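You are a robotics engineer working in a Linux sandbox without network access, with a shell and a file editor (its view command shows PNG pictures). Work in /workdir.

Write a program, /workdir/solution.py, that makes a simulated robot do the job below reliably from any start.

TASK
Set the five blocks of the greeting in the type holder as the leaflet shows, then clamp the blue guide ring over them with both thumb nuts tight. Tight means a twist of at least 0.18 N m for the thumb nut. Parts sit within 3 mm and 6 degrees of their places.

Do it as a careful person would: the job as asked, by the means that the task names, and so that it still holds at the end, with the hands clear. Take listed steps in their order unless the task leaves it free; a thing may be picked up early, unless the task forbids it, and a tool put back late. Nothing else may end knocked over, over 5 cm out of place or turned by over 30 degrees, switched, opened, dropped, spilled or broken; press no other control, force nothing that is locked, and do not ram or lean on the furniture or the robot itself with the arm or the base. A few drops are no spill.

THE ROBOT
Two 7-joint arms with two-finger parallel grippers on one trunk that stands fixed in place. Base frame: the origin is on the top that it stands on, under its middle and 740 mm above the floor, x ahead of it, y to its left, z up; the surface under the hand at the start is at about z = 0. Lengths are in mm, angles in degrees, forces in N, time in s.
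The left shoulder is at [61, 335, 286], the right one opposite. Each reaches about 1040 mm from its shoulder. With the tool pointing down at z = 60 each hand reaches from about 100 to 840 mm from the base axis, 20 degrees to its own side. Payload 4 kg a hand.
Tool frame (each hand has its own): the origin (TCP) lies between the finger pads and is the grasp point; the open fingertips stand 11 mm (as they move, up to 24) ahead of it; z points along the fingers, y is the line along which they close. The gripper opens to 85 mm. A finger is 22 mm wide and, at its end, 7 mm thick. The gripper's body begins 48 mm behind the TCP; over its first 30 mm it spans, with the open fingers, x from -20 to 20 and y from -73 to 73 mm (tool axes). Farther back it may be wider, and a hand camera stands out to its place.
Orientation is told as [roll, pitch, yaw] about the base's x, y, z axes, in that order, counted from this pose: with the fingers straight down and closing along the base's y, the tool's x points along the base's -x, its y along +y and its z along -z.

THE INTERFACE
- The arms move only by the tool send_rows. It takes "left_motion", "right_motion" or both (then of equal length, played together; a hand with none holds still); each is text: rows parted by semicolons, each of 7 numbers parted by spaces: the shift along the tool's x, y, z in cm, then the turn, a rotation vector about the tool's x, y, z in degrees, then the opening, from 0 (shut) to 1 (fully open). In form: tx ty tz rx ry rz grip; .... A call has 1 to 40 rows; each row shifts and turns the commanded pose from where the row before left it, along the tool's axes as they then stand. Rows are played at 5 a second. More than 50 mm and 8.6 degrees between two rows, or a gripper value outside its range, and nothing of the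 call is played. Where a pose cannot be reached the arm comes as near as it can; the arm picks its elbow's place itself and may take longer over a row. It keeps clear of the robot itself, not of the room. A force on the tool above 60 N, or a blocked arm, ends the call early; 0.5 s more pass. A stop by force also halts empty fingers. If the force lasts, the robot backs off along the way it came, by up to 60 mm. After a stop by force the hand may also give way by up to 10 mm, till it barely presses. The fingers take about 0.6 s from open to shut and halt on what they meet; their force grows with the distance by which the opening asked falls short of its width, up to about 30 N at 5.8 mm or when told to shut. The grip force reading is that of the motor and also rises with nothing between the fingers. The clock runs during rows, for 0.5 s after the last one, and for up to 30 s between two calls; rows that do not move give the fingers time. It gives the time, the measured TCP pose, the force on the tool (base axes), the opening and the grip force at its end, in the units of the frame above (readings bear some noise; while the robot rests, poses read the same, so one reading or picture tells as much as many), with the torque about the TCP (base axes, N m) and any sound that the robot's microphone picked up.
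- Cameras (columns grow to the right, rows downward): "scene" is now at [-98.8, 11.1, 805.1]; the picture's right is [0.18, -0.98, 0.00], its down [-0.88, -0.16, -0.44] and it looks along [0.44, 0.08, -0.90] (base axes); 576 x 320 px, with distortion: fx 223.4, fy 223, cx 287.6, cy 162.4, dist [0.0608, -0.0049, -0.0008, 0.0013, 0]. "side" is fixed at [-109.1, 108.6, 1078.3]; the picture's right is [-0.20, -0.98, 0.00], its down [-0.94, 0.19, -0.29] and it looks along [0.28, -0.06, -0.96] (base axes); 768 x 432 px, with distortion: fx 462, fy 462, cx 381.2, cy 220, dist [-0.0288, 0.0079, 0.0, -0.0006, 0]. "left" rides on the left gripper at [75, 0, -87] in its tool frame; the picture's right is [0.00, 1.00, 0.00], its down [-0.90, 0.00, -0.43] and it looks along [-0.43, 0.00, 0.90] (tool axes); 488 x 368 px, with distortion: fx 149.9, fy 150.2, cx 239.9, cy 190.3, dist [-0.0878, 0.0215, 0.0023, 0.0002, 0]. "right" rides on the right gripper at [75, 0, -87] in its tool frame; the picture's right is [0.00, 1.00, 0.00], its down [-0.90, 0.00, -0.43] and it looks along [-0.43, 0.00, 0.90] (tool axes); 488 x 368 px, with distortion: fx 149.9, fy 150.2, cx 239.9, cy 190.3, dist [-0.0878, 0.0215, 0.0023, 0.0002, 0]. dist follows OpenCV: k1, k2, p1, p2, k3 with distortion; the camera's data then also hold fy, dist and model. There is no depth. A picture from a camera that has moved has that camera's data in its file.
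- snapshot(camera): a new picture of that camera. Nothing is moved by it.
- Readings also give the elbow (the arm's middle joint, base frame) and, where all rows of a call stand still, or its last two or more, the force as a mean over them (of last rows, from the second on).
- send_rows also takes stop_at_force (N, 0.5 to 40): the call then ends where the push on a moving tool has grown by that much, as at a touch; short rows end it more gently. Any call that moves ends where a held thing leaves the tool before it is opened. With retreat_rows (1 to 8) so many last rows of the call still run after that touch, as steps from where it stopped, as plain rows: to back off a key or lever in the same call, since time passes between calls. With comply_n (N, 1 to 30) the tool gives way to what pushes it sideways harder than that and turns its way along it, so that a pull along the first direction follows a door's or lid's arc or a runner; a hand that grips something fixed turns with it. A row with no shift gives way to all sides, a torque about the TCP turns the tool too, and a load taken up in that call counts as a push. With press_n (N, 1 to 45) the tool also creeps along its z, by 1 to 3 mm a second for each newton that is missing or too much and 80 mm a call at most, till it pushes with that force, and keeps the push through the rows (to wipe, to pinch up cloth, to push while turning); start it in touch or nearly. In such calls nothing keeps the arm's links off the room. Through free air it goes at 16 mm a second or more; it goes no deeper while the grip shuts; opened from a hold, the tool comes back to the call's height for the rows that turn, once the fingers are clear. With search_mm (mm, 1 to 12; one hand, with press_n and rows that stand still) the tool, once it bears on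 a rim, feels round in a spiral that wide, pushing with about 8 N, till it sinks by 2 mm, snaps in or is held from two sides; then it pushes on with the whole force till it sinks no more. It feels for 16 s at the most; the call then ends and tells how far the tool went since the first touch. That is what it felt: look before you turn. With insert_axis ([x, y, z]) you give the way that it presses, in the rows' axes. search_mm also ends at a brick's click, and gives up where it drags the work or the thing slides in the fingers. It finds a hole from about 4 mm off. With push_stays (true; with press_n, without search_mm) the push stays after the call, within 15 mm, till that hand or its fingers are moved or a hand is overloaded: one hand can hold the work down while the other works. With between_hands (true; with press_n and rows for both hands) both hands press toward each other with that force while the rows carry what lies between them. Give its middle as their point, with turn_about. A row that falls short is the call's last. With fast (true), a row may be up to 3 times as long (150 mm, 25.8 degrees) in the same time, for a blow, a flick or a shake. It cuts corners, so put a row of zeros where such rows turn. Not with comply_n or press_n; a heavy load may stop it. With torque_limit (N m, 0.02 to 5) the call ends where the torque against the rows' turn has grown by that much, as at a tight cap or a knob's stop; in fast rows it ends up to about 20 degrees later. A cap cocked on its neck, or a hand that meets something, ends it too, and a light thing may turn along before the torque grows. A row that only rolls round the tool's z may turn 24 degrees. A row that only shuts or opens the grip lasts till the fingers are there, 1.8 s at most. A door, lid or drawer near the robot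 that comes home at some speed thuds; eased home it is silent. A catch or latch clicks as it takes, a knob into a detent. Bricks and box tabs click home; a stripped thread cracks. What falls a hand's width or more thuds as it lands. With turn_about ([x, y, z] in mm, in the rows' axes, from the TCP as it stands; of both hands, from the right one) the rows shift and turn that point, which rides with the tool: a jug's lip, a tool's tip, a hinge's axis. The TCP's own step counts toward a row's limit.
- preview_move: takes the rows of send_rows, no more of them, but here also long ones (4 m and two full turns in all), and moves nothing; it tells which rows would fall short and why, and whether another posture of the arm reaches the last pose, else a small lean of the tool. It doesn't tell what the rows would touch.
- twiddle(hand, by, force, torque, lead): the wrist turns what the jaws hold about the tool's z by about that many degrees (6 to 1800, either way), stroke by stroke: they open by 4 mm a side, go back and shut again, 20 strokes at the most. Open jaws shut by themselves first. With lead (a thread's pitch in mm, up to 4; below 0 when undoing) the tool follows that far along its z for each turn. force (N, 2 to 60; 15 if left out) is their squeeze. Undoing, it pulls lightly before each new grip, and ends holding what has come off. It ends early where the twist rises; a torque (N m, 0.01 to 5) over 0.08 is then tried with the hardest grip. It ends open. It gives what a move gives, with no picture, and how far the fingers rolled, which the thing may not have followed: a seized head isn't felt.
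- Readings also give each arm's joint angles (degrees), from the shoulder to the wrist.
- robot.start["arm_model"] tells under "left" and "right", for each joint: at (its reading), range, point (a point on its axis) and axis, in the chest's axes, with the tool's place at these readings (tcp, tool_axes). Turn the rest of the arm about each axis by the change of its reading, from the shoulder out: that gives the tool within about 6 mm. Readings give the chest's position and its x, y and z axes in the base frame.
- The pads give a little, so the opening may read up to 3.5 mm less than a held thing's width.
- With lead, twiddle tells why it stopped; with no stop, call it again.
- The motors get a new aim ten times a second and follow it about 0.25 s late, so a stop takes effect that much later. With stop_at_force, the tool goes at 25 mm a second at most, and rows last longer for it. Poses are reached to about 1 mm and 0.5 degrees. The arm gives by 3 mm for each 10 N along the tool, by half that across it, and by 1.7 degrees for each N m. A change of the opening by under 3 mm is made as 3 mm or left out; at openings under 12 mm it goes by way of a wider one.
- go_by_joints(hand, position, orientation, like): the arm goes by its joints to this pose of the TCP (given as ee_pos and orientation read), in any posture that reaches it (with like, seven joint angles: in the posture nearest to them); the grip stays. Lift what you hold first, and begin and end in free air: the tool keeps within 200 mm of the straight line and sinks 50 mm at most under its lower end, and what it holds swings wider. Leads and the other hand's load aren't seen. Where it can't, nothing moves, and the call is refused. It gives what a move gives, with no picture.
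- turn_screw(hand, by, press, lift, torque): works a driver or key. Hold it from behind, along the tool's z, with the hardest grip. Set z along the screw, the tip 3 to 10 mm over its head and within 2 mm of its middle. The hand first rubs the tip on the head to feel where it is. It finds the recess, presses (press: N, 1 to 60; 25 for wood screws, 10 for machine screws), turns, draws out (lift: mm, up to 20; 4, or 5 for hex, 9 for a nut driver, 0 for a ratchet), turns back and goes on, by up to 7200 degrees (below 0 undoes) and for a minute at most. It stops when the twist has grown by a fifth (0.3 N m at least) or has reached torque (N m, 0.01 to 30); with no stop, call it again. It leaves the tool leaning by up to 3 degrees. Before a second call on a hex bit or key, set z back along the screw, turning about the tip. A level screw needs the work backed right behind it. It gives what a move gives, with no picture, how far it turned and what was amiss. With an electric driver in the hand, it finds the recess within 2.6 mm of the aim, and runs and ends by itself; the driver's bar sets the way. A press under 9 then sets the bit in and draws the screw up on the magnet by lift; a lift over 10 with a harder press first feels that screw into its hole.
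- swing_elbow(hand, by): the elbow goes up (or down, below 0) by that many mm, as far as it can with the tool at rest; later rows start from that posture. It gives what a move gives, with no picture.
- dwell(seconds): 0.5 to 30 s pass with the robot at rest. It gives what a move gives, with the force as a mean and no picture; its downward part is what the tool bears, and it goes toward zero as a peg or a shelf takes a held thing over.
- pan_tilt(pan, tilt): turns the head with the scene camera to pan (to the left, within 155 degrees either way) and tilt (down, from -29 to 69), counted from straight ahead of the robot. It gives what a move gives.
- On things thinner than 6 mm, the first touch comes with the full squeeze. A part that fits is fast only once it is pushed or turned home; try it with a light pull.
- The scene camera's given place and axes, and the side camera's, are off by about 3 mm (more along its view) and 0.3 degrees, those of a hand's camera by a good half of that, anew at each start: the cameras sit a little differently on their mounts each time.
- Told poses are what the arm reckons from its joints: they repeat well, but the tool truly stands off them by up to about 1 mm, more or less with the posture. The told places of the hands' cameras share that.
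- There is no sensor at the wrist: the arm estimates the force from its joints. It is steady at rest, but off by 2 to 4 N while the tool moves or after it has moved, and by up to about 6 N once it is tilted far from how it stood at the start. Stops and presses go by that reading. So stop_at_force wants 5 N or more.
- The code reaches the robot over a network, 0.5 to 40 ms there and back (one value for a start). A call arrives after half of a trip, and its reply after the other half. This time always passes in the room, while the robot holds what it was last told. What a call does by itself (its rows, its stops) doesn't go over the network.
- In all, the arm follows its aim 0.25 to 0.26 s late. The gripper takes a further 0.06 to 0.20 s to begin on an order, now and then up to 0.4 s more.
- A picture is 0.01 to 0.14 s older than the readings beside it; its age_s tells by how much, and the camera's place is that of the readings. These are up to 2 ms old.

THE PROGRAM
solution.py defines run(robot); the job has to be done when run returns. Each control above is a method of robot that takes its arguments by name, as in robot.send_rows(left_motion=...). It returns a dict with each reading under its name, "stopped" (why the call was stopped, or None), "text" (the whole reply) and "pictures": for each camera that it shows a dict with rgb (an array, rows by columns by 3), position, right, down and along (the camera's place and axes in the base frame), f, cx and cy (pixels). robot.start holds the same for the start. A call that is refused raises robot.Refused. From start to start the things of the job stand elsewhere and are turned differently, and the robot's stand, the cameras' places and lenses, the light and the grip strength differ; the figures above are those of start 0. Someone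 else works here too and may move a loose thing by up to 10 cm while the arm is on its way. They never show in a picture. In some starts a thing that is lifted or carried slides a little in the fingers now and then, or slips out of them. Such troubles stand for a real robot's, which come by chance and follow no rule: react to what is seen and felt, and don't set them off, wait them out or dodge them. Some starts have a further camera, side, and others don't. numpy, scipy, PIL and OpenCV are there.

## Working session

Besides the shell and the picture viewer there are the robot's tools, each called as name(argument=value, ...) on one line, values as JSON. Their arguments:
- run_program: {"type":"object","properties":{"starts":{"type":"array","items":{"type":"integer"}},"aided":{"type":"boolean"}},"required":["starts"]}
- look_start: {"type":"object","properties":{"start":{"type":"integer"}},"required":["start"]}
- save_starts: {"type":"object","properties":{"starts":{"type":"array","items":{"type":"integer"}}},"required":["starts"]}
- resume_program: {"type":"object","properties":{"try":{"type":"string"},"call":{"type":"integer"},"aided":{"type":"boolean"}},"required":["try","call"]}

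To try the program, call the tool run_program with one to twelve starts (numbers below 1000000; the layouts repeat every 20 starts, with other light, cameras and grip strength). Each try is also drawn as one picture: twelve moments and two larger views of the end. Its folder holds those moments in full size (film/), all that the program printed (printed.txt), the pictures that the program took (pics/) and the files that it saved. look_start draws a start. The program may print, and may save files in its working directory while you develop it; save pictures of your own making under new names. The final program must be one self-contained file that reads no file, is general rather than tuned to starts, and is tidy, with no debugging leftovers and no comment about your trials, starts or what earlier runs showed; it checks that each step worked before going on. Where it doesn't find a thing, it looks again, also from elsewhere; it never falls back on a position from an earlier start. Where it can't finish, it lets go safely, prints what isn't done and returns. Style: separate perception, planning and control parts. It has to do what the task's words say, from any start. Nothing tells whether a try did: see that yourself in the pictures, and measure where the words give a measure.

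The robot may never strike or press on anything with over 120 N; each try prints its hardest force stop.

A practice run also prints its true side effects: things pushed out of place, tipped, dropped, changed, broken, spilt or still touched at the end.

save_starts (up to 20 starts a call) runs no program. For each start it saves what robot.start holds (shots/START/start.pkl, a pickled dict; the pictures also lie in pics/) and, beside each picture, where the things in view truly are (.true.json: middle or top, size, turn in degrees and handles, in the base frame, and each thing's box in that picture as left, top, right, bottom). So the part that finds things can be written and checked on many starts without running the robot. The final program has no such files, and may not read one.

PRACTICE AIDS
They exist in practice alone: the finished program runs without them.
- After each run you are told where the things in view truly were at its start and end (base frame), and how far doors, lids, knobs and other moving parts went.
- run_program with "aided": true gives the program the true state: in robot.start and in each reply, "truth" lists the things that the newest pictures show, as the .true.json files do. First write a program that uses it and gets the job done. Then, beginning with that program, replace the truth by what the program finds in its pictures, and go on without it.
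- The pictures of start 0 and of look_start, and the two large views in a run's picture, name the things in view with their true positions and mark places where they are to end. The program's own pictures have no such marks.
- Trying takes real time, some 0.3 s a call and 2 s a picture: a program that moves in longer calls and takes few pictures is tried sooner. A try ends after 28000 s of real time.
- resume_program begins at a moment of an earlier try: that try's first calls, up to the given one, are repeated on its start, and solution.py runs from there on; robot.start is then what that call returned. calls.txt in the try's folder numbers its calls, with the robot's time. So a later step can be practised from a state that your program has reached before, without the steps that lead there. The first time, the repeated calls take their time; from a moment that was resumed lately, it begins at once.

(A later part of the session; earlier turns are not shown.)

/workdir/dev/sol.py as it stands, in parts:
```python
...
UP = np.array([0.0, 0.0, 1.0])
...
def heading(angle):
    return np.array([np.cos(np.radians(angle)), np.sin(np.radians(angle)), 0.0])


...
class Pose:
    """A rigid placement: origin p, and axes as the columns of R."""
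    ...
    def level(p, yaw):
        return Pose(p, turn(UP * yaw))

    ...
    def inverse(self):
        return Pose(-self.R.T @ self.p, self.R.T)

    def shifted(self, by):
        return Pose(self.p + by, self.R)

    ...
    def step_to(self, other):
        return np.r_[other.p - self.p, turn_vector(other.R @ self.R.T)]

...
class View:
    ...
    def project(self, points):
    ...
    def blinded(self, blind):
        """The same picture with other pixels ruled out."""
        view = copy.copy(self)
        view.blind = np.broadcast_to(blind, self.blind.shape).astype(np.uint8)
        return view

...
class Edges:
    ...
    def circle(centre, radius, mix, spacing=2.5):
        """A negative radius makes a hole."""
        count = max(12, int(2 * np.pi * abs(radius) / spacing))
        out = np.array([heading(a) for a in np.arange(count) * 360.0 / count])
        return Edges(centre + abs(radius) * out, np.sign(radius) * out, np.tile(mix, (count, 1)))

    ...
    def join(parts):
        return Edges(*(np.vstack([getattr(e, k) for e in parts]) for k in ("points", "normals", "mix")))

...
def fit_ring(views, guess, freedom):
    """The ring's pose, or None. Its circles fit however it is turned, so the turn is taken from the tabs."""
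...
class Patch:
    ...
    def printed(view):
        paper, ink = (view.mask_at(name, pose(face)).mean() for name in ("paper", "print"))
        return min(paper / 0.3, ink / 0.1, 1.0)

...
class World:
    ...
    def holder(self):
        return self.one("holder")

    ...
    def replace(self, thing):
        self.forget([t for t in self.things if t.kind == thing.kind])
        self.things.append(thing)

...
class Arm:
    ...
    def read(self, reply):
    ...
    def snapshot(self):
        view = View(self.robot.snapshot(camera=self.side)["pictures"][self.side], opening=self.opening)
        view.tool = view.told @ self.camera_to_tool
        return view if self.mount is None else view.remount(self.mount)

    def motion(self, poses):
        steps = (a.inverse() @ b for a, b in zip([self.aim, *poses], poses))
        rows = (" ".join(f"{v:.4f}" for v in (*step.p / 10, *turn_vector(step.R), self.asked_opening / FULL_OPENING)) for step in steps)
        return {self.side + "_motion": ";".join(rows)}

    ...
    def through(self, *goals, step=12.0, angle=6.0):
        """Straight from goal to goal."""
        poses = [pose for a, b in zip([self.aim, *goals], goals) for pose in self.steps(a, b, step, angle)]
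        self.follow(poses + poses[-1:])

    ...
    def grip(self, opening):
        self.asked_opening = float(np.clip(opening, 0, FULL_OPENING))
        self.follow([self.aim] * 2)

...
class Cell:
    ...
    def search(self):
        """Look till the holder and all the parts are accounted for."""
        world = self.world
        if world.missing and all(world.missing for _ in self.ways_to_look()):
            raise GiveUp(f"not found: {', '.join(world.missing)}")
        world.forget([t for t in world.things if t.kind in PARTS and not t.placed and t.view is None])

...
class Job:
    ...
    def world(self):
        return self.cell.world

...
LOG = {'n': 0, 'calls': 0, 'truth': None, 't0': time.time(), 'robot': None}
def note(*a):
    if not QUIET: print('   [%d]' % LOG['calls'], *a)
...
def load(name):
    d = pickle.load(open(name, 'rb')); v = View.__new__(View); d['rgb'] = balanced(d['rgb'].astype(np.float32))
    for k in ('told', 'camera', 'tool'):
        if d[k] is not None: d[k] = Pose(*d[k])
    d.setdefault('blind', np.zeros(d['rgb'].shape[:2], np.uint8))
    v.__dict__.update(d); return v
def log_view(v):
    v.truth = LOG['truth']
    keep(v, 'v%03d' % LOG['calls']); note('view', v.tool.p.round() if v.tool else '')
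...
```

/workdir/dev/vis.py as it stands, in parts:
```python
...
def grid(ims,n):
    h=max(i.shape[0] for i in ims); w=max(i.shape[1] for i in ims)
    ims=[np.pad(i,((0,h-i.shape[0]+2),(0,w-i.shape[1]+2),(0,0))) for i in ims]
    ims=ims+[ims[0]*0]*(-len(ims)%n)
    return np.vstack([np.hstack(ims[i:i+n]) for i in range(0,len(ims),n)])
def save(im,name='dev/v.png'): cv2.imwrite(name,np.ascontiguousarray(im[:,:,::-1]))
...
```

```bash
cd /workdir; cat src/m_arm.py | sed -n 1,196p
```

```text
# ======================================================================================
# Control: one arm
# ======================================================================================

TOUCH_FORCE = 5.0
FULL_TWIST, TEST_TWIST, TIGHT_TWIST = 0.3, 0.25, 0.21       # N m
MAX_ROWS = 40
JOINT_SIGNS = {"right": np.ones(7), "left": np.array([-1.0, 1.0, -1.0, 1.0, -1.0, 1.0, -1.0])}


class Setback(Exception):
    """A step has not worked; it can be begun again."""


class GiveUp(Exception):
    """The job cannot be finished."""


@dataclass
class Load:
    kind: str
    grasp: Grasp
    hold: Pose              # the thing in the tool's frame
    astray: bool


class Arm:
    """Moves one hand, and keeps track of the pose that it is told (aim) and the one that it has (pose)."""

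    def __init__(self, robot, side):
        self.robot, self.side = robot, side
        self.read(robot.start)
        self.aim = self.pose
        self.asked_opening = FULL_OPENING
        self.camera_to_tool = View(robot.start["pictures"][side]).told.inverse() @ self.pose
        self.mount = None
        self.load = None
        self.parked = False

    def read(self, reply):
        def reading(name):
            return np.array(reply[f"{self.side}_{name}"], float)

        self.pose = Pose(reading("ee_pos"), Rotation.from_euler("xyz", reading("orientation"), degrees=True).as_matrix() @ TOOL_DOWN)
        self.opening = float(reading("grip_width"))
        self.elbow, self.joints = reading("elbow"), reading("joint angles") * JOINT_SIGNS[self.side]
        self.stopped = reply["stopped"] or ""
        self.reply = reply  #dbg

    @property
    def wrist(self):
        """The wrist's turn, counted on from the real angle of the last joint."""
        turned = self.joints[6] + self.joints[4] * np.cos(np.radians(self.joints[5]))
        return turned + wrap(polar(self.side, self.aim)[3] - turned)

    @property
    def is_turned_over(self):
        """Whether the shoulder is in a posture from which the elbow cannot come straight up."""
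        return self.joints[1] < 0 or abs(self.joints[2]) > 110

    @property
    def load_points(self):
        return self.load.hold(outline_points(self.load.kind)) if self.load else None

    def solids(self):
        return arm_solids(self.side, self.pose, self.elbow)

    def snapshot(self):
        view = View(self.robot.snapshot(camera=self.side)["pictures"][self.side], opening=self.opening)
        view.tool = view.told @ self.camera_to_tool
        return view if self.mount is None else view.remount(self.mount)

    def motion(self, poses):
        steps = (a.inverse() @ b for a, b in zip([self.aim, *poses], poses))
        rows = (" ".join(f"{v:.4f}" for v in (*step.p / 10, *turn_vector(step.R), self.asked_opening / FULL_OPENING)) for step in steps)
        return {self.side + "_motion": ";".join(rows)}

    def can_follow(self, poses):
        stride = -(-len(poses) // MAX_ROWS)
        try:
            text = self.robot.preview_move(**self.motion(poses[::-stride][::-1]))["text"]
        except self.robot.Refused:
            return False
        if "fall short" in text: note("preview", text[:300])  #dbg
        return "fall short" not in text

    def follow(self, poses, **options):
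        """Go through the poses, one row each. Tells whether the last was reached without a touch."""
        self.parked = False
        for first in range(0, len(poses), MAX_ROWS):
            part, begin = poses[first:first + MAX_ROWS], self.aim
            self.read(self.robot.send_rows(**self.motion(part), **options))
            self.aim = part[-1]
            if self.stopped:
                self.take_stop(begin)
                return False
            miss = self.aim.step_to(self.pose)
            if np.linalg.norm(miss[:3]) > 12 or np.linalg.norm(miss[3:]) > 5:
                self.aim = self.pose
                raise Setback("the arm fell short")
        return True

    def take_stop(self, begin):
        """Find the aim after a stop. Anything but a touch that was asked for is a setback."""
        way = self.aim.p - begin.p
        if "row's line" in self.stopped and np.linalg.norm(way) > 0.01:
            self.aim = self.aim.shifted(way * (way @ (self.pose.p - self.aim.p)) / (way @ way))
            return
        self.aim = self.pose
        raise Setback(self.stopped)

    def steps(self, start, goal, step, angle=6.0):
        way = start.step_to(goal)
        count = max(1, int(np.ceil(max(np.linalg.norm(way[:3]) / step, np.linalg.norm(way[3:]) / angle))))
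        return [start.nudged(way * (i + 1) / count) for i in range(count)]

    def through(self, *goals, step=12.0, angle=6.0):
        """Straight from goal to goal."""
        poses = [pose for a, b in zip([self.aim, *goals], goals) for pose in self.steps(a, b, step, angle)]
        self.follow(poses + poses[-1:])

    def lower(self, by, slow=8.0, force=TOUCH_FORCE, step=1.5, way=UP):
        """Straight down, the last part slowly, till something is felt. Tells whether it was.
        The force reading is coarse, so only a stop that comes again at the same height counts."""
        goal, last = self.aim.shifted(-way * by), np.inf
        while self.aim.p[2] > goal.p[2] + 0.3:
            brake = goal.shifted(way * min(slow, self.aim.p[2] - goal.p[2]))
            poses = self.steps(self.aim, brake, 5.0) + self.steps(brake, goal, step)
            if self.follow(poses, stop_at_force=force):
                return False
            if last - self.pose.p[2] < 0.8:
                return True
            last = self.pose.p[2]
        return True

    def settle(self, goal, tolerance=0.4, tries=3):
        """Come down onto a pose from just above it, and again till the reading agrees with it."""
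        self.through(goal.shifted(UP * 4), goal)
        for _ in range(tries - 1):
            miss = self.pose.step_to(goal)
            if np.hypot(*miss[:2]) < tolerance and abs(miss[5]) < 0.7 * tolerance:
                break
            aim = self.aim.nudged(0.7 * miss)
            self.through(aim.shifted(UP * 4), aim)
        note("settle", self.pose.step_to(goal).round(2))  #dbg

    def grip(self, opening):
        self.asked_opening = float(np.clip(opening, 0, FULL_OPENING))
        self.follow([self.aim] * 2)

    def travel(self, goal, obstacles):
        """Go to a pose on a way that is clear of the obstacles. Tells whether there was one."""
        for _ in range(2):
            self.trust_reading()
            ways = routes(self.side, self.aim, self.wrist, goal, self.opening, obstacles, self.load_points)
            poses = next(filter(self.can_follow, itertools.islice(ways, 5)), None)
            if poses is None:
                note("no way to", ps(goal))  #dbg
                return False
            self.follow(poses + poses[-1:])
            if np.linalg.norm(self.pose.p - goal.p) < 2.5:
                break
        self.raise_elbow()
        return True

    def trust_reading(self):
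        """In free air the hand is where it is told to be; what stops have left uncertain ends here."""
        miss = self.aim.step_to(self.pose)
        if np.linalg.norm(miss[:3]) > 1.6 or np.linalg.norm(miss[3:]) > 0.8:
            self.aim = self.pose

    def twiddle(self, by, torque=FULL_TWIST):
        """Turn what is between the fingers along its thread. Gives the twist that stopped that, or zero."""
        self.read(self.robot.twiddle(hand=self.side, by=by, lead=THREAD_PITCH * float(np.sign(by)), torque=torque))
        self.aim, self.asked_opening = self.pose, self.opening
        note("twiddle", self.pose.p, self.opening, self.reply["t"], [line for line in self.reply["text"].split("\n") if "rolled" in line or "strokes" in line])  #dbg
        slipped = re.search(r"about ([\d.]+) N m", self.stopped)
        return torque if "torque asked for" in self.stopped else float(slipped[1]) if slipped else 0.0

    def straighten(self):
        """High above the table: go by the joints into the posture with the elbow up."""
        arm = Posture(self.side, [self.aim])
        joints = np.r_[bearing(arm.outward[0]), arm.slant, 0.0, self.joints[3], np.ravel(arm.wrist_angles)] * JOINT_SIGNS[self.side]
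        orientation = Rotation.from_matrix(self.aim.R @ TOOL_DOWN).as_euler("xyz", degrees=True)
        self.read(self.robot.go_by_joints(hand=self.side, position=self.aim.p.tolist(), orientation=orientation.tolist(), like=joints.tolist()))
        note("straightened", joints.round(), self.joints)  #dbg
        self.trust_reading()

    def raise_elbow(self):
        upright = Posture(self.side, [self.pose]).elbows[0]
        if np.linalg.norm(upright - self.elbow) > 110 and upright[2] - self.elbow[2] > 12:
            self.read(self.robot.swing_elbow(hand=self.side, by=float(min(upright[2] - self.elbow[2], 400.0))))
            note("elbow", upright.round(), self.elbow, self.joints)  #dbg
            self.trust_reading()
```

```bash
cd /workdir; for d in runs/01[0-9]_* runs/02*; do python3 - "$d" <<'E'
import sys,re
d=sys.argv[1]
try: L=open(d+'/printed.txt').read().splitlines()
except Exception: sys.exit()
kind=None; out=[]
for l in L:
    m=re.search(r'\] move (\w+)',l)
    if m:
        kind=m.group(1)
        if kind=='ring': out.append('|')
    if kind=='ring' and ('] peck' in l or '] wiggle' in l):
        nums=re.findall(r'\[([^\]]*)\]',l)
        v=nums[2].split()
        out.append(('p' if 'peck' in l else 'w')+v[2])
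if len(out)>1: print(d,' '.join(out))
E
done
```

```text
runs/017_start0 | | p-0.7
runs/017_start7 | | | | | p-0.6
runs/018_start10 | p0.1
runs/018_start11 | p-1.1
runs/018_start8 | | p-1.
runs/019_start12 | p-1.5
runs/019_start13 | p-0.7
runs/019_start16 | | p16.5 p-1.9
runs/021_start14 | p-1.7
runs/021_start15 | p15.7 p14.9 p15. p15.4 p15.1 p15.5 p15.4 p14.9 p15. p14.7 p-1.3
runs/021_start17 | p-0.8
runs/021_start18 | p-0.2
runs/022_start19 | p-0.6
runs/022_start21 | p15.5 | | p-1. | | | p-1.2
runs/022_start22 | p-1.1
runs/022_start23 | p-0.8
runs/022_start24 | p16.4 p15.7 p4.1 w5.4 w5.5 w5.3 w5.4 w5.7 w5.9 w6.2 w6.2 w5.8 | p8.3 w3.8 w5.1 w4.5 w5.3 w4.5 w4.1 w4.7 w4.8 w5.4 | p4.6 w5.4 w5.6 w5.3 w5. w5.6 w5.6 w5.5 w5.6 w5.4 | p3.9 w4.4 w5.1 w4.9 w5.1 w4.6 w4.8 w5.8 w5.6 w5.8 | p-1.
runs/022_start25 | p-0.5
runs/022_start29 | p-1.3
runs/022_start6 | p-1.9Traceback (most recent call last):
  File "<stdin>", line 13, in <module>
IndexError: list index out of range
Traceback (most recent call last):
  File "<stdin>", line 13, in <module>
IndexError: list index out of range
Traceback (most recent call last):
  File "<stdin>", line 13, in <module>
IndexError: list index out of range
Traceback (most recent call last):
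  File "<stdin>", line 13, in <module>
IndexError: list index out of range
Traceback (most recent call last):
  File "<stdin>", line 13, in <module>
IndexError: list index out of range
Traceback (most recent call last):
  File "<stdin>", line 13, in <module>
IndexError: list index out of range
Traceback (most recent call last):
  File "<stdin>", line 13, in <module>
IndexError: list index out of range
Traceback (most recent call last):
  File "<stdin>", line 13, in <module>
IndexError: list index out of range
```

```bash
cd /workdir; ls runs/022_start24 | head -150 | tr '\n' ' '; cat dev/pv.py; sed -n 1,60p dev/dbg.py; ls runs/022_start24/film; sed -n 1,234p runs/022_start24/printed.txt | grep -E "move|pushed|height|wedge|upright|pressed|sits|Trying" | cut -c1-170
```

```text
calls.txt cp000.pkl cp037.pkl cp059.pkl cp066.pkl cp090.pkl cp097.pkl cp119.pkl cp137.pkl cp162.pkl cp169.pkl cp199.pkl cp206.pkl cp263.pkl cp297.pkl cp341.pkl cp360.pkl cp406.pkl cp425.pkl cp474.pkl cp500.pkl cp522.pkl cp529.pkl cp579.pkl cp594.pkl cp641.pkl film film.png pics printed.txt solution.py v009.pkl v012.pkl v015.pkl v019.pkl v022.pkl v025.pkl v028.pkl v031.pkl v034.pkl v037.pkl v041.pkl v050.pkl v054.pkl v063.pkl v066.pkl v070.pkl v078.pkl v081.pkl v094.pkl v097.pkl v101.pkl v110.pkl v114.pkl v131.pkl v134.pkl v137.pkl v141.pkl v149.pkl v152.pkl v166.pkl v169.pkl v173.pkl v182.pkl v185.pkl v203.pkl v206.pkl v210.pkl v214.pkl v222.pkl v227.pkl v268.pkl v277.pkl v280.pkl v291.pkl v294.pkl v297.pkl v301.pkl v309.pkl v312.pkl v346.pkl v354.pkl v357.pkl v360.pkl v364.pkl v372.pkl v376.pkl v411.pkl v419.pkl v422.pkl v425.pkl v429.pkl v438.pkl v443.pkl v479.pkl v487.pkl v494.pkl v497.pkl v500.pkl v504.pkl v513.pkl v518.pkl v526.pkl v529.pkl v535.pkl v544.pkl v548.pkl v583.pkl v590.pkl v598.pkl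 v602.pkl v610.pkl v613.pkl v618.pkl from sol import *
from vis import *
import sys
run_=sys.argv[1]; ims=[]
import glob
d=glob.glob('runs/%s*'%run_)[0]
for n in sys.argv[2:]:
    v=load(f'{d}/v{int(n):03d}.pkl'); im=np.clip(v.rgb*1.15,0,255).astype(np.uint8).copy(); cv2.putText(im,n,(5,20),0,0.6,(255,255,0),1); ims.append(im)
save(grid(ims,3))


import pickle, time
np.set_printoptions(suppress=True, linewidth=200, precision=2)
QUIET = []
LOG = {'n': 0, 'calls': 0, 'truth': None, 't0': time.time(), 'robot': None}
def note(*a):
    if not QUIET: print('   [%d]' % LOG['calls'], *a)
def show(a, tag=''):
    r = a.reply; e = a.aim.step_to(a.pose)
    print('%-8s' % tag, a.pose.p.round(1), 'err', e.round(1), 'F', r[a.side+'_wrist_force'], 'w', a.opening, 'q', r[a.side+'_joint angles'], (a.stopped or '')[:90], r['t'])
def packed(v):
    d = dict(v.__dict__); d['rgb'] = d['rgb'].astype(np.float16); d.pop('masks', None)
    for k in ('told', 'camera', 'tool'):
        if d[k] is not None: d[k] = (d[k].p, d[k].R)
    return d
def keep(v, name):
    pickle.dump(packed(v), open(name+'.pkl', 'wb')); return v
def load(name):
    d = pickle.load(open(name, 'rb')); v = View.__new__(View); d['rgb'] = balanced(d['rgb'].astype(np.float32))
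    for k in ('told', 'camera', 'tool'):
        if d[k] is not None: d[k] = Pose(*d[k])
    d.setdefault('blind', np.zeros(d['rgb'].shape[:2], np.uint8))
    v.__dict__.update(d); return v
def log_view(v):
    v.truth = LOG['truth']
    keep(v, 'v%03d' % LOG['calls']); note('view', v.tool.p.round() if v.tool else '')
def true(r, name):
    t = [t for t in r['truth'] if t['name'].startswith({'a': 'shortest', 'nut': 'thumb', 'ring': 'guide', 'holder': 'type h', 'rest': 'ring rest'}.get(name, name))]
    return [Pose.level(x['centre'], x['yaw']) for x in t]
def ps(P): return '%s yaw %.2f tilt %.2f' % (P.p.round(2), P.yaw, P.tilt)
def report(world):
    note('leaflet', ps(world.leaflet))
    for t in world.things: note('thing', t.kind, ps(t.pose), t.view is not None, round(t.sureness, 2))
def flat(o):
    if isinstance(o, Pose): return ('Pose', o.p, o.R)
    if isinstance(o, View): return ('View',)
    if isinstance(o, (Thing, World, Arm, Load, Grasp, Cell, Job)): return ('obj', type(o).__name__, {k: flat(v) for k, v in o.__dict__.items() if k not in ('robot', 'reply', 'troubles')})
    if isinstance(o, list): return [flat(v) for v in o]
    if isinstance(o, dict): return {k: flat(v) for k, v in o.items()}
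    return o
def unflat(o, robot):
    if isinstance(o, tuple) and o and isinstance(o[0], str):
        if o[0] == 'Pose': return Pose(*o[1:])
        if o[0] == 'View': return View.__new__(View)
        if o[0] == 'obj':
            x = globals()[o[1]].__new__(globals()[o[1]]); x.__dict__.update({k: unflat(v, robot) for k, v in o[2].items()})
            if o[1] in ('Arm', 'Cell'): x.robot = robot
            if o[1] == 'Job': x.troubles = (Setback, robot.Refused)
            return x
    if isinstance(o, list): return [unflat(v, robot) for v in o]
    if isinstance(o, dict): return {k: unflat(v, robot) for k, v in o.items()}
    return o
def checkpoint(job):
    pickle.dump(flat(job), open('cp%03d.pkl' % LOG['calls'], 'wb')); print('== checkpoint', LOG['calls'], job.to_do[:1], 'real %.0f' % (time.time()-LOG['t0']))
class Counted:
    def __init__(self, robot): self.robot = robot; self.start = robot.start; self.Refused = robot.Refused
    def __getattr__(self, name):
        f = getattr(self.robot, name)
        def call(**k):
00_0s.png
01_32s.png
02_88s.png
03_125s.png
04_198s.png
05_275s.png
06_408s.png
07_564s.png
08_670s.png
09_845s.png
10_1107s.png
11_1245s.png
   [37] move a left True False 0 from [403.3  285.41  11.5 ] yaw -138.14 tilt 0.00 to [339.05 424.15  17.62] yaw 139.85 tilt 0.01 tool [403.3  285.41  36.39] yaw 41.86 ti
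   [56] height [ 1.8 -2.2  5.1]
   [57] pushed [-1.2  1.3  5.1] [-0.8, -0.6, 0.6]
   [66] sits a [(0.97, [0.3, 0.3]), (0.98, [-0.2, 0.2])]
   [66] move have left True False 0 from [655.05 484.76  11.5 ] yaw -162.59 tilt 0.00 to [318.7  441.59  17.22] yaw 139.95 tilt 0.02 tool [655.05 484.76  36.39] yaw 17.41
   [82] height [ 2.  -2.1 20.3]
   [86] height [ 0.5 -2.  10.1]
   [87] height [ 0.3 -2.   5.3]
   [88] pushed [0.2 1.8 5.2] [-0.9, -0.2, 0.9]
   [97] sits a [(0.96, [0.0, 0.7]), (0.99, [-0.3, 0.7])]
   [97] sits have [(0.97, [-0.2, 0.2]), (0.98, [-0.3, 0.2])]
   [97] move heart left True False 0 from [630.36 525.85  11.5 ] yaw 61.23 tilt 0.00 to [355.23 447.31  17.5 ] yaw 139.97 tilt 0.03 tool [630.36 525.85  42.69] yaw 61.23 
   [116] height [2.3 1.6 5.4]
   [117] pushed [-0.9 -0.8  6.1] [-2.2, -1.5, -0.3]
   [137] sits a [(0.98, [-0.7, 0.5]), (0.95, [-0.3, 0.5])]
   [137] sits have [(0.97, [-0.7, 0.1]), (0.97, [-0.3, 0.2])]
   [137] sits heart [(0.98, [-0.8, -0.5]), (0.97, [-0.6, -0.3])]
   [137] move day left True False 0 from [506.99 569.34  11.5 ] yaw 28.73 tilt 0.00 to [333.87 464.88  17.31] yaw 139.89 tilt 0.03 tool [506.99 569.34  42.69] yaw 28.73 t
   [153] height [ 1.3  1.1 20. ]
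   [157] height [ 0.   1.3 11.2]
   [159] height [0.  1.3 5.5]
   [160] pushed [-0.  -0.4  6.3] [-3.4, -4.0, 1.8]
   [169] sits a [(0.98, [-0.6, 0.3]), (0.94, [-0.3, 0.5])]
   [169] sits have [(0.97, [-0.6, -0.0]), (0.97, [-0.3, 0.2])]
   [169] sits heart [(0.98, [-0.7, -0.6]), (0.96, [-0.6, -0.3])]
   [169] sits day [(0.97, [0.3, -0.7]), (0.96, [0.6, -0.6])]
   [169] move lovely left True False 0 from [461.99 354.38  11.51] yaw -4.24 tilt 0.00 to [333.84 446.55  17.24] yaw 139.81 tilt 0.02 tool [461.99 354.39  38.63] yaw -94.
   [187] wedge True 2.4
   [189] upright [-0.3 -1.7 26.9] [-1.0, -0.4, 1.3]
   [190] height [-0.3 -1.5 22.2]
   [192] height [-0.6 -0.  12.5]
   [198] pressed 0.3
   [206] sits a [(0.99, [-0.8, 0.3]), (0.95, [-0.2, 0.5])]
   [206] sits have [(0.96, [-0.4, 0.3]), (0.97, [0.1, 0.5])]
   [206] sits heart [(0.99, [-1.2, -0.7]), (0.97, [-0.7, -0.6])]
   [206] sits day [(0.95, [-0.4, -0.8]), (0.97, [-0.1, -0.7])]
   [206] sits lovely [(0.95, [-0.4, -0.7]), (0.95, [0.1, -0.3])]
   [206] move ring left True False 0 from [272.91 201.8   18.  ] yaw -165.31 tilt 0.00 to [333.68 446.66  31.12] yaw 139.91 tilt 0.06 tool [282.83 163.98  35.9 ] yaw 14.6
```

```bash
cd /workdir; cat > dev/t30.py <<'E'
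from sol import *
from vis import *
import sys
d='runs/022_start24'; ims=[]
for n in (294,297,360,500,312,518):
    v=load(f'{d}/v{n:03d}.pkl')
    H=Pose.level((334.3,446.7,0),139.85)
    xs=np.arange(-80,80,0.25); ys=np.arange(50,-50,-0.25)
    z=29.0
    P=H(np.stack(np.meshgrid(xs,ys)+[np.full((len(ys),len(xs)),z)],-1)) if False else H(np.dstack([*np.meshgrid(xs,ys),np.full((len(ys),len(xs)),z)]))
    px=v.project(P).astype(np.float32)
    im=cv2.remap(v.rgb.astype(np.float32),px,None,cv2.INTER_CUBIC)
    im=np.clip(im*1.1,0,255).astype(np.uint8).copy()
    cv2.circle(im,(320,200),140,(0,255,0),1)
    cv2.putText(im,str(n),(5,20),0,0.6,(255,255,0),1); ims.append(im)
save(grid(ims,2))
E
python3 dev/t30.py
```

```text
(no output)
```

View /workdir/dev/v.png

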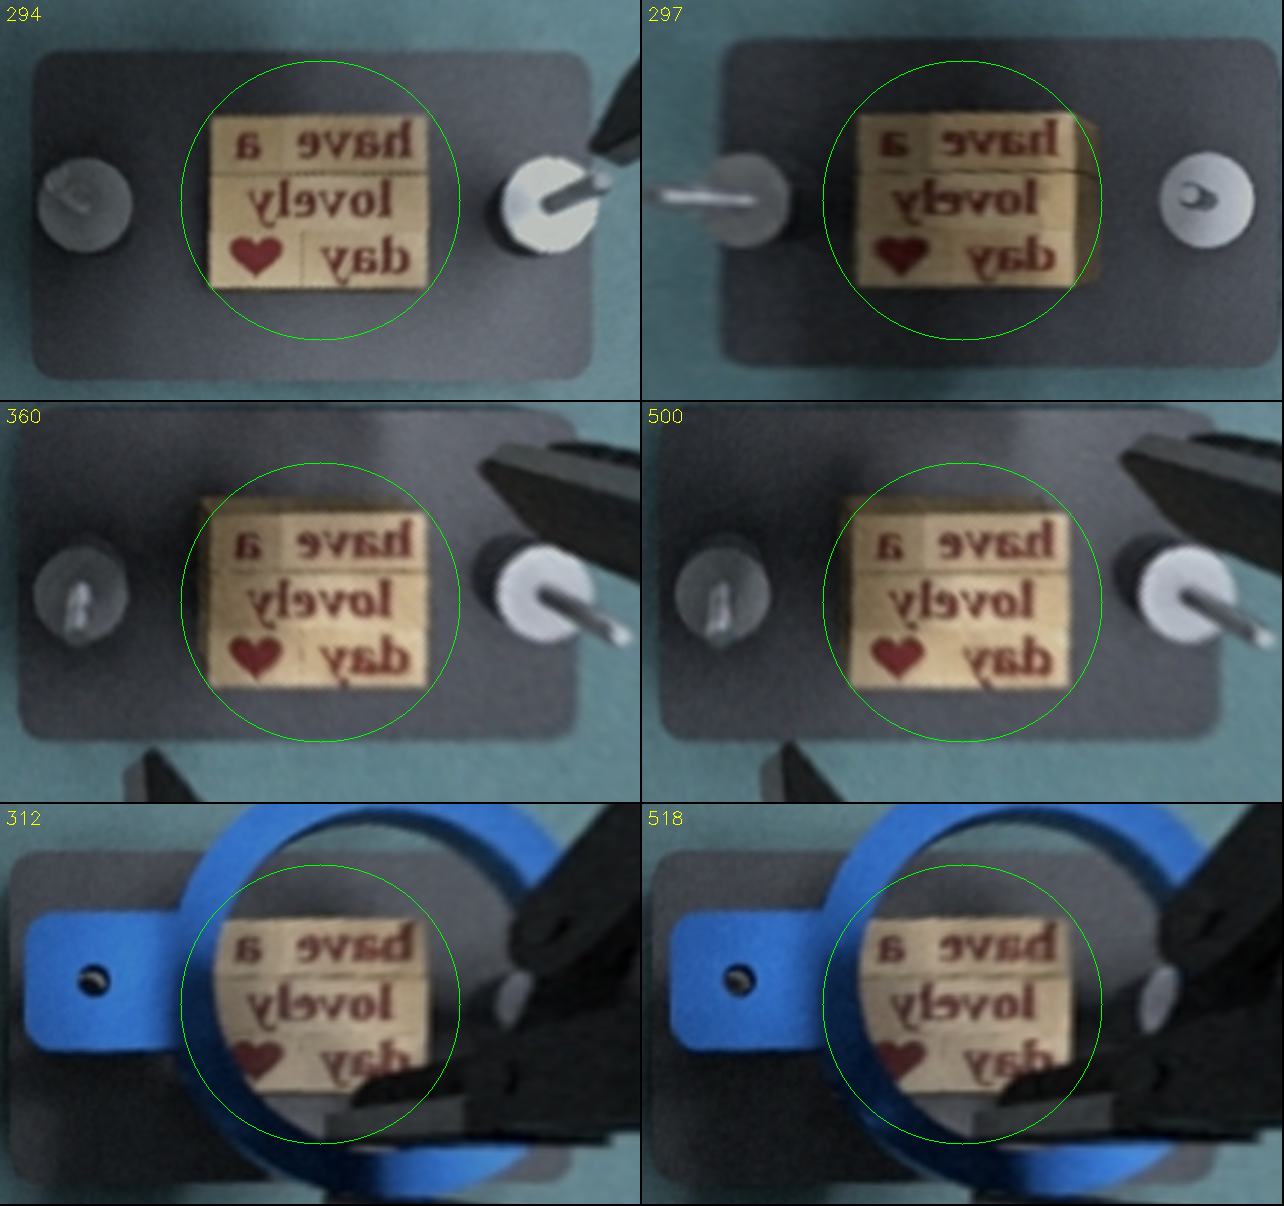

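```bash
cd /workdir; cat dev/mkresume.py; sed -n 60,100p dev/dbg.py; cat build.sh; sed -n 370,385p runs/022_start24/calls.txt | cut -c1-260; ls dev
```

```text
# mkresume.py RUN CALL [exp.py] : builds solution.py that goes on from a checkpoint
import sys,glob,base64,subprocess,zlib
d=sorted(glob.glob('runs/%s*'%sys.argv[1]))[0]; n=int(sys.argv[2])
data=base64.b64encode(zlib.compress(open(f'{d}/cp{n:03d}.pkl','rb').read())).decode()
extra=open(sys.argv[3]).read() if len(sys.argv)>3 else 'def go_on(job):\n    job.run()\n'
open('dev/_resume.py','w').write(f'''
import base64, zlib
{extra}
def run(robot):
    LOG['calls'] = {n}
    robot = Counted(robot)
    job = unflat(pickle.loads(zlib.decompress(base64.b64decode("{data}"))), robot)
    for arm in job.cell.arms.values(): arm.read(robot.start)
    go_on(job)
''')
subprocess.run(['./build.sh','dev','dev/_resume.py'],check=True)
print('resume', d.split('/')[-1], n)
        def call(**k):
            LOG['calls'] += 1
            r = f(**k)
            if r.get('stopped') and "row's line" not in r['stopped']: note('STOP', r['stopped'][:200])
            if name == 'snapshot' and r.get('truth'): LOG['truth'] = r['truth']
            for line in r.get('text', '').split('\n'):
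                if any(w in line.lower() for w in ('sound', 'heard', 'thud', 'crack', 'click')): note('SOUND', line[:200])
            for key in r:
                if 'sound' in key or 'hear' in key or 'micro' in key: note('SOUND', key, r[key])
            return r
        return call
plain_run = run
def run(robot):
    plain_run(Counted(robot))
def peek(arm, tag=''):
    v = arm.snapshot(); log_view(v); note('peek', tag, arm.opening, arm.reply[arm.side + '_wrist_force'])
#!/bin/bash
# usage: build.sh            the final file
#        build.sh dev [exp]  with logging, and an experiment's run() at the end
if [ "$1" = dev ]; then shift; cat src/[a-z]_*.py dev/dbg.py "$@" > solution.py; else cat src/[a-z]_*.py | grep -v '#dbg$' > solution.py; fi
cat src/[a-z]_*.py dev/dbg.py > dev/sol.py
python3 -m py_compile solution.py
370 501.9 s preview_move
371 507.8 s send_rows
372 507.9 s snapshot
373 509.4 s send_rows
374 510.5 s send_rows
375 511.7 s send_rows
376 511.7 s snapshot
377 513.6 s send_rows
378 516.7 s send_rows
379 518.1 s send_rows
380 519.0 s send_rows
381 520.5 s send_rows
382 521.8 s send_rows
383 522.7 s send_rows
384 524.1 s send_rows
385 525.5 s send_rows
_resume.py
dbg.py
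e30.py
exp3.py
exp4.py
exp5.py
exp6.py
exp7.py
exp8.py
exp9.py
expc.py
faces.pkl
geo.py
geo2.py
glyphs.txt
lib0.py
mkglyph.py
mkresume.py
pairs.pkl
pairs.py
ph.py
pv.py
pz.py
rp.py
scenes0.png
scenes1.png
sol.py
sum.sh
t1.py
t10.py
t11.py
t12.py
t13.py
t14.py
t15.py
t16.py
t17.py
t18.py
t19.py
t2.py
t20.py
t21.py
t22.py
t23.py
t24.py
t25.py
t26.py
t27.py
t28.py
t29.py
t3.py
t30.py
t31.py
t4.py
t5.py
t6.py
t7.py
t8.py
t9.py
tab.py
truth.py
v.png
v1.png
v2.png
v3.png
v4.png
vis.py
```

```bash
cd /workdir; cat src/g_grasp.py
```

```text
# ======================================================================================
# Planning: grasps
# ======================================================================================

LEANS = (0.0, 12.0, -12.0, 24.0, -24.0, 36.0, -36.0)
STEEPEST_LEAN, CAMERA_LEAN = 62.0, 50.0     # the second is toward the side of the camera, which would meet the table
TOP_GRIP = 4.7              # the fingers are thin over this length, and thicker behind it
FINGER_HALF = 11.0


@dataclass
class Grasp:
    tool: Pose              # in the frame of the thing
    width: float
    opening: float          # on the way to the thing
    release: float          # on the way from it
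    effort: float
    up: tuple = (0.0, 0.0, 1.0)     # the thing's axis that points up when it is set down

    @property
    def turns_left(self):
        """Quarter turns that the thing is from upright when it has been set down."""
        return round(1 - self.up[2])


def grasps_at(tips, yaw, width, lean=0.0, effort=0.0, gaps=(7.0, 3.5)):
    """Grasps that lean about the closing line, with the lower corners of the fingertips at the height of a point."""
    lift = FINGER_HALF * abs(np.sin(np.radians(lean)))
    tool = Pose.tool(tips + UP * lift, yaw) @ Pose(R=turn((0, lean, 0))) @ Pose(-UP * finger_reach(width))
    return [Grasp(tool, width, width + 2 * gap, width + 5.0, effort + abs(lean) / 30 + (gaps[0] - gap) / 8) for gap in gaps]


def ring_grasps(angles, leans):
    """By the wall, so that the ring stays round; and as deep as what it lies on allows."""
    return [grasp for angle, flip, lean, depth in itertools.product(angles, (90, -90), leans, (6.5, 4.9))
            for grasp in grasps_at(39.1 * heading(angle) - UP * depth, angle + flip, 11.2, lean, abs(wrap(angle - 90, 180)) / 60 + 0.6 * (6.5 - depth), (5.5,))]


def seating_grasps(kind, world):
    """The grasps in which a thing can be put into its seat. Beside a row of blocks only the fingers' thin ends have room."""
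    if kind == "ring":
        return ring_grasps((90, 270), LEANS[:5])
    if kind == "nut":
        return [grasp for yaw in range(0, 360, 15) for grasp in grasps_at(UP * (4 - NUT_HEIGHT / 2), yaw, 2 * NUT_RADIUS)]
    if kind == "lovely":
        return [grasp for yaw in (90, 270) for grasp in grasps_at(UP * (BLOCK_HEIGHT / 2 - TOP_GRIP), yaw, BLOCK_LENGTH[kind])]
    narrow = any(world.one(name, placed=True) for name, (_, y) in SLOTS.items() if y != SLOTS[kind][1])
    depths = (TOP_GRIP,) if narrow else (11.0, TOP_GRIP)
    return [grasp for yaw in (0, 180) for depth in depths
            for grasp in grasps_at(UP * (BLOCK_HEIGHT / 2 - depth), yaw, BLOCK_WIDTH, effort=(depths[0] - depth) / 10)]


def carrying_grasps(kind):
    """The grasps in which an upright thing can be set down elsewhere on the table."""
    if kind == "ring":
        return ring_grasps((90, 270, 65, 115, 245, 295, 40, 140, 220, 320), LEANS)
    if kind == "holder":
        return [grasp for y in (33.7, -33.7) for yaw in (0, 180) for lean in LEANS[:5]
                for grasp in grasps_at(np.array([0, y, POCKET_FLOOR + 1.5]), yaw, 24.4, lean, gaps=(7.5,))]
    tips = UP * (3.0 - half_size(kind)[2])
    if kind == "nut":
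        return [grasp for yaw in range(0, 360, 30) for lean in LEANS for grasp in grasps_at(tips, yaw, 2 * NUT_RADIUS, lean)]
    return [grasp for yaw, width in ((0, BLOCK_WIDTH), (90, BLOCK_LENGTH[kind])) for flip in (0, 180) for lean in LEANS
            for up in (4, 15) for grasp in grasps_at(tips + UP * up, yaw + flip, width, lean, yaw / 300 + up / 20)]


def grip_planes(kind, pose):
    """For each line along which a stray block or nut can be gripped: axes with y along it, the width, and points
    between the places that the pads may touch, each for about 10 mm^2."""
    if kind == "nut":
        level = bearing(np.cross(pose.R[2], UP))
        head = np.outer(spaced(NUT_HEAD / 2, 1.0) + (NUT_HEIGHT - NUT_HEAD) / 2, UP)
        if abs(pose.R[2, 2]) > 0.95:
            return [(turn(UP * angle), 2 * NUT_RADIUS, head) for angle in range(0, 360, 30)]
        foot = np.array([5.0 * heading(angle) for angle in range(0, 360, 45)])
        return [plane for axes in (turn(UP * (level + 90)), turn(UP * (level - 90)))
                for plane in ((axes, 2 * NUT_RADIUS, head), (axes @ turn((90, 0, 0)), NUT_HEIGHT, foot))]
    planes = []
    for axis, sign in FACES:
        closing, across = sign * np.eye(3)[axis], np.eye(3)[axis - 1]
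        face = itertools.product(*([0.0] if i == axis else spaced(half, 3.1) for i, half in enumerate(half_size(kind))))
        planes.append((np.c_[np.cross(closing, across), closing, across], 2 * half_size(kind)[axis], np.array(list(face))))
    return planes


def stray_grasps(kind, pose):
    """Grasps from all sides. One that leans to one side and sets the thing down leaning to the other gives it a quarter turn."""
    if kind == "ring":
        return carrying_grasps(kind)
    grasps, random = [], np.random.default_rng(0)
    for (axes, width, contact), angle in itertools.product(grip_planes(kind, pose), range(0, 360, 15)):
        R = axes @ turn((0, angle, 0))
        for up in (*axes.T[::2], *-axes.T[::2]):
            lean_now, lean_then = np.degrees(np.arccos(np.clip([-pose.R[2] @ R[:, 2], -up @ R[:, 2]], -1, 1)))
            half_height = (corners(kind) @ up).max()
            camera_dip = np.degrees(np.arcsin(np.clip(max(-pose.R[2] @ R[:, 0], -up @ R[:, 0]), -1, 1)))
            if max(lean_now, lean_then) > STEEPEST_LEAN or camera_dip > CAMERA_LEAN or half_height > 20:
                continue
            tips = random.uniform((-1, 0, -1), (1, 0, 1), (400, 3)) * (np.abs(contact @ R).max(0) + [8, 0, 8]) @ R.T
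            x, _, z = np.moveaxis((contact - tips[:, None]) @ R, -1, 0)
            area = 10 * np.clip(np.minimum(FINGER_HALF - np.abs(x), -z) / 3, 0, 1).sum(1)
            ends = tips[:, None] + np.outer((FINGER_HALF, -FINGER_HALF), R[:, 0])
            good = (area > 30) & (z.min(1) > -40) & (pose(ends)[..., 2].min(1) > 1.5) & ((ends @ up).min(1) > -half_height - 0.5)
            effort = 4 * (1 - up[2]) + (lean_now + lean_then) / 90 + half_height / 15
            grasps += [Grasp(Pose(tips[i], R) @ Pose(-UP * finger_reach(width)), width, width + 2 * gap, width + 8.0,
                             effort + 60 / area[i] + (6 - gap) / 5, tuple(up)) for i in np.flatnonzero(good)[:16] for gap in (6.0, 3.0)]
    return grasps


def takes(side, pose, grasps, obstacles, shunned=()):
    """(cost, grasp) of the grasps in which a hand can take a thing that lies so, the easiest first.
    Tool poses that have been tried in vain are shunned."""
    for cost, grasp in sorted(((strain(side, pose @ grasp.tool) + grasp.effort, grasp) for grasp in grasps), key=lambda o: o[0]):
        tool = pose @ grasp.tool
        if cost < np.inf and all(np.linalg.norm(tool.step_to(tried) / [5, 5, 5, 3, 3, 3]) > 4 for tried in shunned) \
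                and can_lower(side, tool, grasp.opening, obstacles) and clearances(side, [tool], grasp.width, obstacles).min() > 0:
            yield cost, grasp


# ======================================================================================
# Planning: the moves that bring a thing to its seat
# ======================================================================================

WEDGE = 12.0                # the tilt with which the last block is worked in between the others


@dataclass
class Move:
    side: str
    thing: Thing
    grasp: Grasp
    target: Pose            # of the thing: its seat, or a free spot on the way there
    final: bool = False


def other(side):
    return "left" if side == "right" else "right"


def seats(kind, world):
    """Poses in the holder's frame in which a thing is where it belongs."""
    if kind != "nut":
        return [SEATS[kind]] + ([SEATS[kind] @ HALF_TURN] if kind == "ring" else [])
    taken = [world.holder.pose.inverse()(nut.pose.p)[0] for nut in world.all("nut", placed=True)]
    studs = [x for x in (STUD_X, -STUD_X) if all(x * other < 0 for other in taken)]
    return [SEATS["ring"] @ Pose.level((x, 0, NUT_HEIGHT / 2), yaw) for x in studs for yaw in range(0, 360, 45)]


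def wedged(seat, sign, share=1.0):
    """The last block's pose, tilted so that its foot leads with the edge on the side of that sign."""
    edge = Pose((0, sign * BLOCK_WIDTH / 2, -BLOCK_HEIGHT / 2))
    return seat @ edge @ Pose(R=turn((-sign * share * WEDGE, 0, 0))) @ edge.inverse()


def wedge_sides(side, seat, grasp, obstacles):
    """The sides to which the hand can tilt the last block, the easier first."""
    tools = {sign: wedged(seat.shifted(UP * BLOCK_HEIGHT), sign) @ grasp.tool for sign in (1, -1)}
    return sorted((sign for sign, tool in tools.items() if strain(side, tool) < np.inf and can_lower(side, tool, grasp.width, obstacles, 20.0)),
                  key=lambda sign: strain(side, tools[sign]))


def seat_strain(side, kind, tool):
    """A nut is begun with the wrist in the middle of its range."""
    return strain(side, tool) + (np.inf if kind == "nut" and abs(polar(side, tool)[3]) > 50 else 0.0)


def can_seat(side, kind, seat, grasp, obstacles):
    tool = seat @ grasp.tool
    if seat_strain(side, kind, tool) == np.inf or not can_lower(side, tool, grasp.release, obstacles):
        return False
    if kind == "nut":
        sweep = [tool @ Pose.level((0, 0, 0), angle) for angle in range(0, 360, 30)]
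        return clearances(side, sweep, 40.0, [solid for solid in obstacles if solid not in ROBOT_SOLIDS]).min() > 0
    return kind != "lovely" or bool(wedge_sides(side, seat, grasp, obstacles))


def round_holder(world, but=()):
    """The obstacles to a hand that works in the holder."""
    return solids(world, [t for t in world.things if t.placed or t.kind == "holder" or t in but])


def direct_move(side, thing, pose, world, holder=None):
    """The move that brings a thing from this pose straight into its seat, or None."""
    obstacles, round_it = solids(world, [thing]), round_holder(world, [thing])
    targets = [(holder or world.holder.pose) @ seat for seat in seats(thing.kind, world)]
    options = []
    for cost, grasp in itertools.islice(takes(side, pose, seating_grasps(thing.kind, world), obstacles, world.shunned), 8):
        options += [(cost + seat_strain(side, thing.kind, target @ grasp.tool), grasp, target) for target in targets]
    for cost, grasp, target in sorted(options, key=lambda o: o[0]):
        if cost < np.inf and can_seat(side, thing.kind, target, grasp, round_it):
            return Move(side, thing, grasp, target, True)
    return None


def is_free(world, kind, pose, obstacles, room):
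    points = pose(outline_points(kind))
    return world.on_table(points, 40.0).all() and all(solid.distance(points).min() > room for solid in obstacles if solid is not TABLE)


def free_spots(kind, near, side, world, obstacles):
    """Places on the table that suit an arm and have room all round, the nearest to a point first."""
    size = TAB_END if kind == "ring" else half_size(kind).max()
    spots = table_map(20.0)[ndimage.binary_erosion(world.table)]
    radius = np.linalg.norm(spots[:, :2] - ARM_AXIS[side], axis=1)
    room = np.min([solid.distance(spots + 10 * UP) for solid in obstacles if solid is not TABLE], 0) - size
    cost = np.linalg.norm(spots - near, axis=1) + 3 * np.maximum(np.abs(radius - HANDY_RADIUS) - 160, 0) + 3 * np.maximum(40 - room, 0)
    good = (radius > 260) & (radius < 700) & (room > 15) & world.on_table(spots, 50.0 + size)
    return spots[good][np.argsort(cost[good])]


def lying_poses(kind, up, spot):
    """Poses of a thing that lies on a spot of the table with this axis up, turned every way."""
    lie = Pose(-UP * (np.vstack(hulls(kind)) @ up).min(), Rotation.align_vectors([UP], [up])[0].as_matrix())
    return [Pose.level(spot, yaw) @ lie for yaw in range(0, 360, 30)]


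def can_set_down(side, target, grasp, obstacles):
    """The fingertips may meet the table just before the thing does."""
    tool = target.shifted(2 * UP) @ grasp.tool
    return strain(side, tool) < np.inf and can_lower(side, tool, grasp.release, obstacles)


def drop_off(side, kind, grasp, near, world, but=()):
    """Poses on the table in which a held thing can be set down. One that has to be turned further goes far enough out for that."""
    obstacles = solids(world, but)
    spots = free_spots(kind, near, side, world, obstacles)
    for spot in sorted(spots, key=lambda spot: grasp.turns_left > 0 and apart(spot, ARM_AXIS[side]) < TURNING_RADIUS)[:90:3]:
        targets = sorted(lying_poses(kind, grasp.up, spot), key=lambda target: strain(side, target @ grasp.tool))
        yield from itertools.islice((target for target in targets if can_set_down(side, target, grasp, obstacles)), 4)


def relay_move(side, main, thing, world):
    """A move to a free spot from which the main arm can bring the thing straight into its seat, or None."""
    obstacles = solids(world, [thing])
    options = list(itertools.islice(takes(side, thing.pose, carrying_grasps(thing.kind), obstacles, world.shunned), 4))
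    spots = [spot for spot in free_spots(thing.kind, (thing.pose.p + world.holder.pose.p) / 2, main, world, obstacles)
             if 200 < apart(spot, ARM_AXIS[side]) < 760]
    for spot in spots[:60:2] if options else ():
        pairs = [(cost + strain(side, target @ grasp.tool) + abs(wrap(target.yaw - thing.pose.yaw)) / 400, grasp, target)
                 for cost, grasp in options for target in lying_poses(thing.kind, UP, spot)]
        for _, grasp, target in sorted(pairs, key=lambda o: o[0])[:12]:
            if can_set_down(side, target, grasp, obstacles) and direct_move(main, thing, target, world):
                return Move(side, thing, grasp, target)
    return None


def next_move(main, thing, world):
    return (direct_move(main, thing, thing.pose, world) or relay_move(main, main, thing, world)
            or relay_move(other(main), main, thing, world))


def can_turn(side, kind, pose, turns_left, obstacles):
    """Whether a thing that lies so can be given a quarter turn toward upright on the spot."""
    grasps = sorted((grasp for grasp in stray_grasps(kind, pose) if grasp.turns_left < turns_left), key=lambda grasp: grasp.effort)
    return any(can_set_down(side, target, grasp, obstacles) for _, grasp in takes(side, pose, grasps[:40], obstacles)
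               for target in lying_poses(kind, grasp.up, pose.p * [1, 1, 0]))


def stray_move(side, thing, world, margin):
    """A move that puts a stray on a free spot: upright, or so that the next move can turn it toward that. Or None."""
    kind, obstacles = thing.kind, solids(world, [thing])
    for _, grasp in itertools.islice(takes(side, thing.pose, stray_grasps(kind, thing.pose), solids(world, [thing], margin), world.shunned), 60):
        for target in itertools.islice(drop_off(side, kind, grasp, thing.pose.p, world, [thing]), 16):
            if not grasp.turns_left or can_turn(side, kind, target, grasp.turns_left, obstacles):
                return Move(side, thing, grasp, target)
    return None


def clearing_move(main, thing, world):
    """The move of a stray by the main arm or the other, with room to spare or else with little."""
    moves = (stray_move(side, thing, world, margin) for margin in (2.5, 0.5) for side in (main, other(main)))
    return next(filter(None, moves), None)


def is_workable(side, holder, world):
    """Whether an arm can put all that is still to come into a holder that stands so."""
    obstacles = [TABLE] + room_solids(world.leaflet)
    studs = [holder((x, 0, 55.0)) for x in (STUD_X, -STUD_X)]
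    if not Posture(side, [Pose.tool(stud, 0.0) for stud in studs]).is_possible(12.0):
        return False
    for kind in dict.fromkeys(world.to_do):
        grasps = seating_grasps(kind, world)
        for _, alike in itertools.groupby(seats(kind, world), key=lambda seat: seat.p[0]):
            if not any(can_seat(side, kind, holder @ seat, grasp, obstacles) for seat in alike for grasp in grasps):
                return False
    return True


def holder_slide(side, main, world):
    """The shortest straight slide of the holder to where the main arm can work in it, or None."""
    holder, obstacles = world.holder, round_holder(world)
    options = list(takes(side, holder.pose, carrying_grasps("holder"), obstacles))
    for distance, turned, direction in itertools.product((15, 30, 45, 65, 90, 120, 160), (0, 20, -20), range(0, 360, 20)) if options else ():
        way = [holder.pose.nudged(share * np.r_[distance * heading(direction), 0, 0, turned]) for share in np.linspace(0.2, 1, 5)]
        short = way[-1].shifted(-8 * heading(direction))
        if all(is_free(world, "holder", pose, obstacles, 3.0) for pose in way) and is_workable(main, way[-1], world) and is_workable(main, short, world):
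            for _, grasp in options:
                if all(strain(side, pose @ grasp.tool) < np.inf and can_lower(side, pose @ grasp.tool, grasp.opening, obstacles) for pose in way):
                    return Move(side, holder, grasp, way[-1])
    return None


def burden(side, holder, world):
    """A rough count of the extra moves that the job takes with this arm as the main one."""
    total = 0.0 if is_workable(side, holder, world) else 3.5
    for thing in world.things:
        if thing.kind in PARTS and not thing.placed and not direct_move(side, thing, thing.pose, world, holder):
            reached = any(takes(side, thing.pose, carrying_grasps(thing.kind), solids(world, [thing])))
            total += (1.0 if reached else 3.0) * (3.0 if thing.kind == "ring" else 1.0)
    return total + abs(apart(holder.p, ARM_AXIS[side]) - HANDY_RADIUS) / 200
```

```bash
cd /workdir; python3 - <<'E'
s=open('dev/mkresume.py').read()
s=s.replace("data=base64.b64encode(zlib.compress(open(f'{d}/cp{n:03d}.pkl','rb').read())).decode()","cp=max(int(f[-7:-4]) if f[-8]=='p' else int(f[-8:-4]) for f in glob.glob(d+'/cp*.pkl') if int(f.split('/cp')[1][:-4])<=n)\ndata=base64.b64encode(zlib.compress(open(f'{d}/cp{cp:03d}.pkl','rb').read())).decode()")
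open('dev/mkresume.py','w').write(s)
E
cat > dev/e40.py <<'E'
def where(arm, H, tag):
    v = arm.snapshot(); log_view(v)
    pose = fit_ring([v.blinded(0)], H @ Pose(UP*33), np.array([5,5,5,5,5,5.]))
    F = np.array(arm.reply[arm.side+'_wrist_force'])
    note(tag, 'ring', pose and Pose().step_to(H.inverse() @ pose).round(2), 'tool', H.inverse()(arm.pose.p).round(2), 'F', (H.R.T@F).round(1))
    for t in LOG['truth'] or []:
        if 'ring' in t['name'] and 'rest' not in t['name'] or 'heart' in t['name']: note(t)

def go_on(job):
    arm = job.cell.arms['left']; arm.aim = arm.pose; arm.asked_opening = 0.0
    H = job.world.holder.pose
    where(arm, H, 'stuck')
    base = arm.aim
    for radius in (0.8, 1.6):
        poses = [base.shifted(radius*heading(a)) for a in range(0, 720, 45)] + [base]
        r = arm.robot.send_rows(**arm.motion(poses), press_n=3.0); arm.read(r); note(r['text'][:600])
        arm.aim = base = arm.pose
        where(arm, H, 'circled %.1f' % radius)
    arm.grip(16.2)
    where(arm, H, 'opened')
    arm.through(arm.aim.shifted(UP*30))
    where(arm, H, 'up')
E
python3 dev/mkresume.py 022_start24 379 dev/e40.py
```

```text
resume 022_start24 379
```

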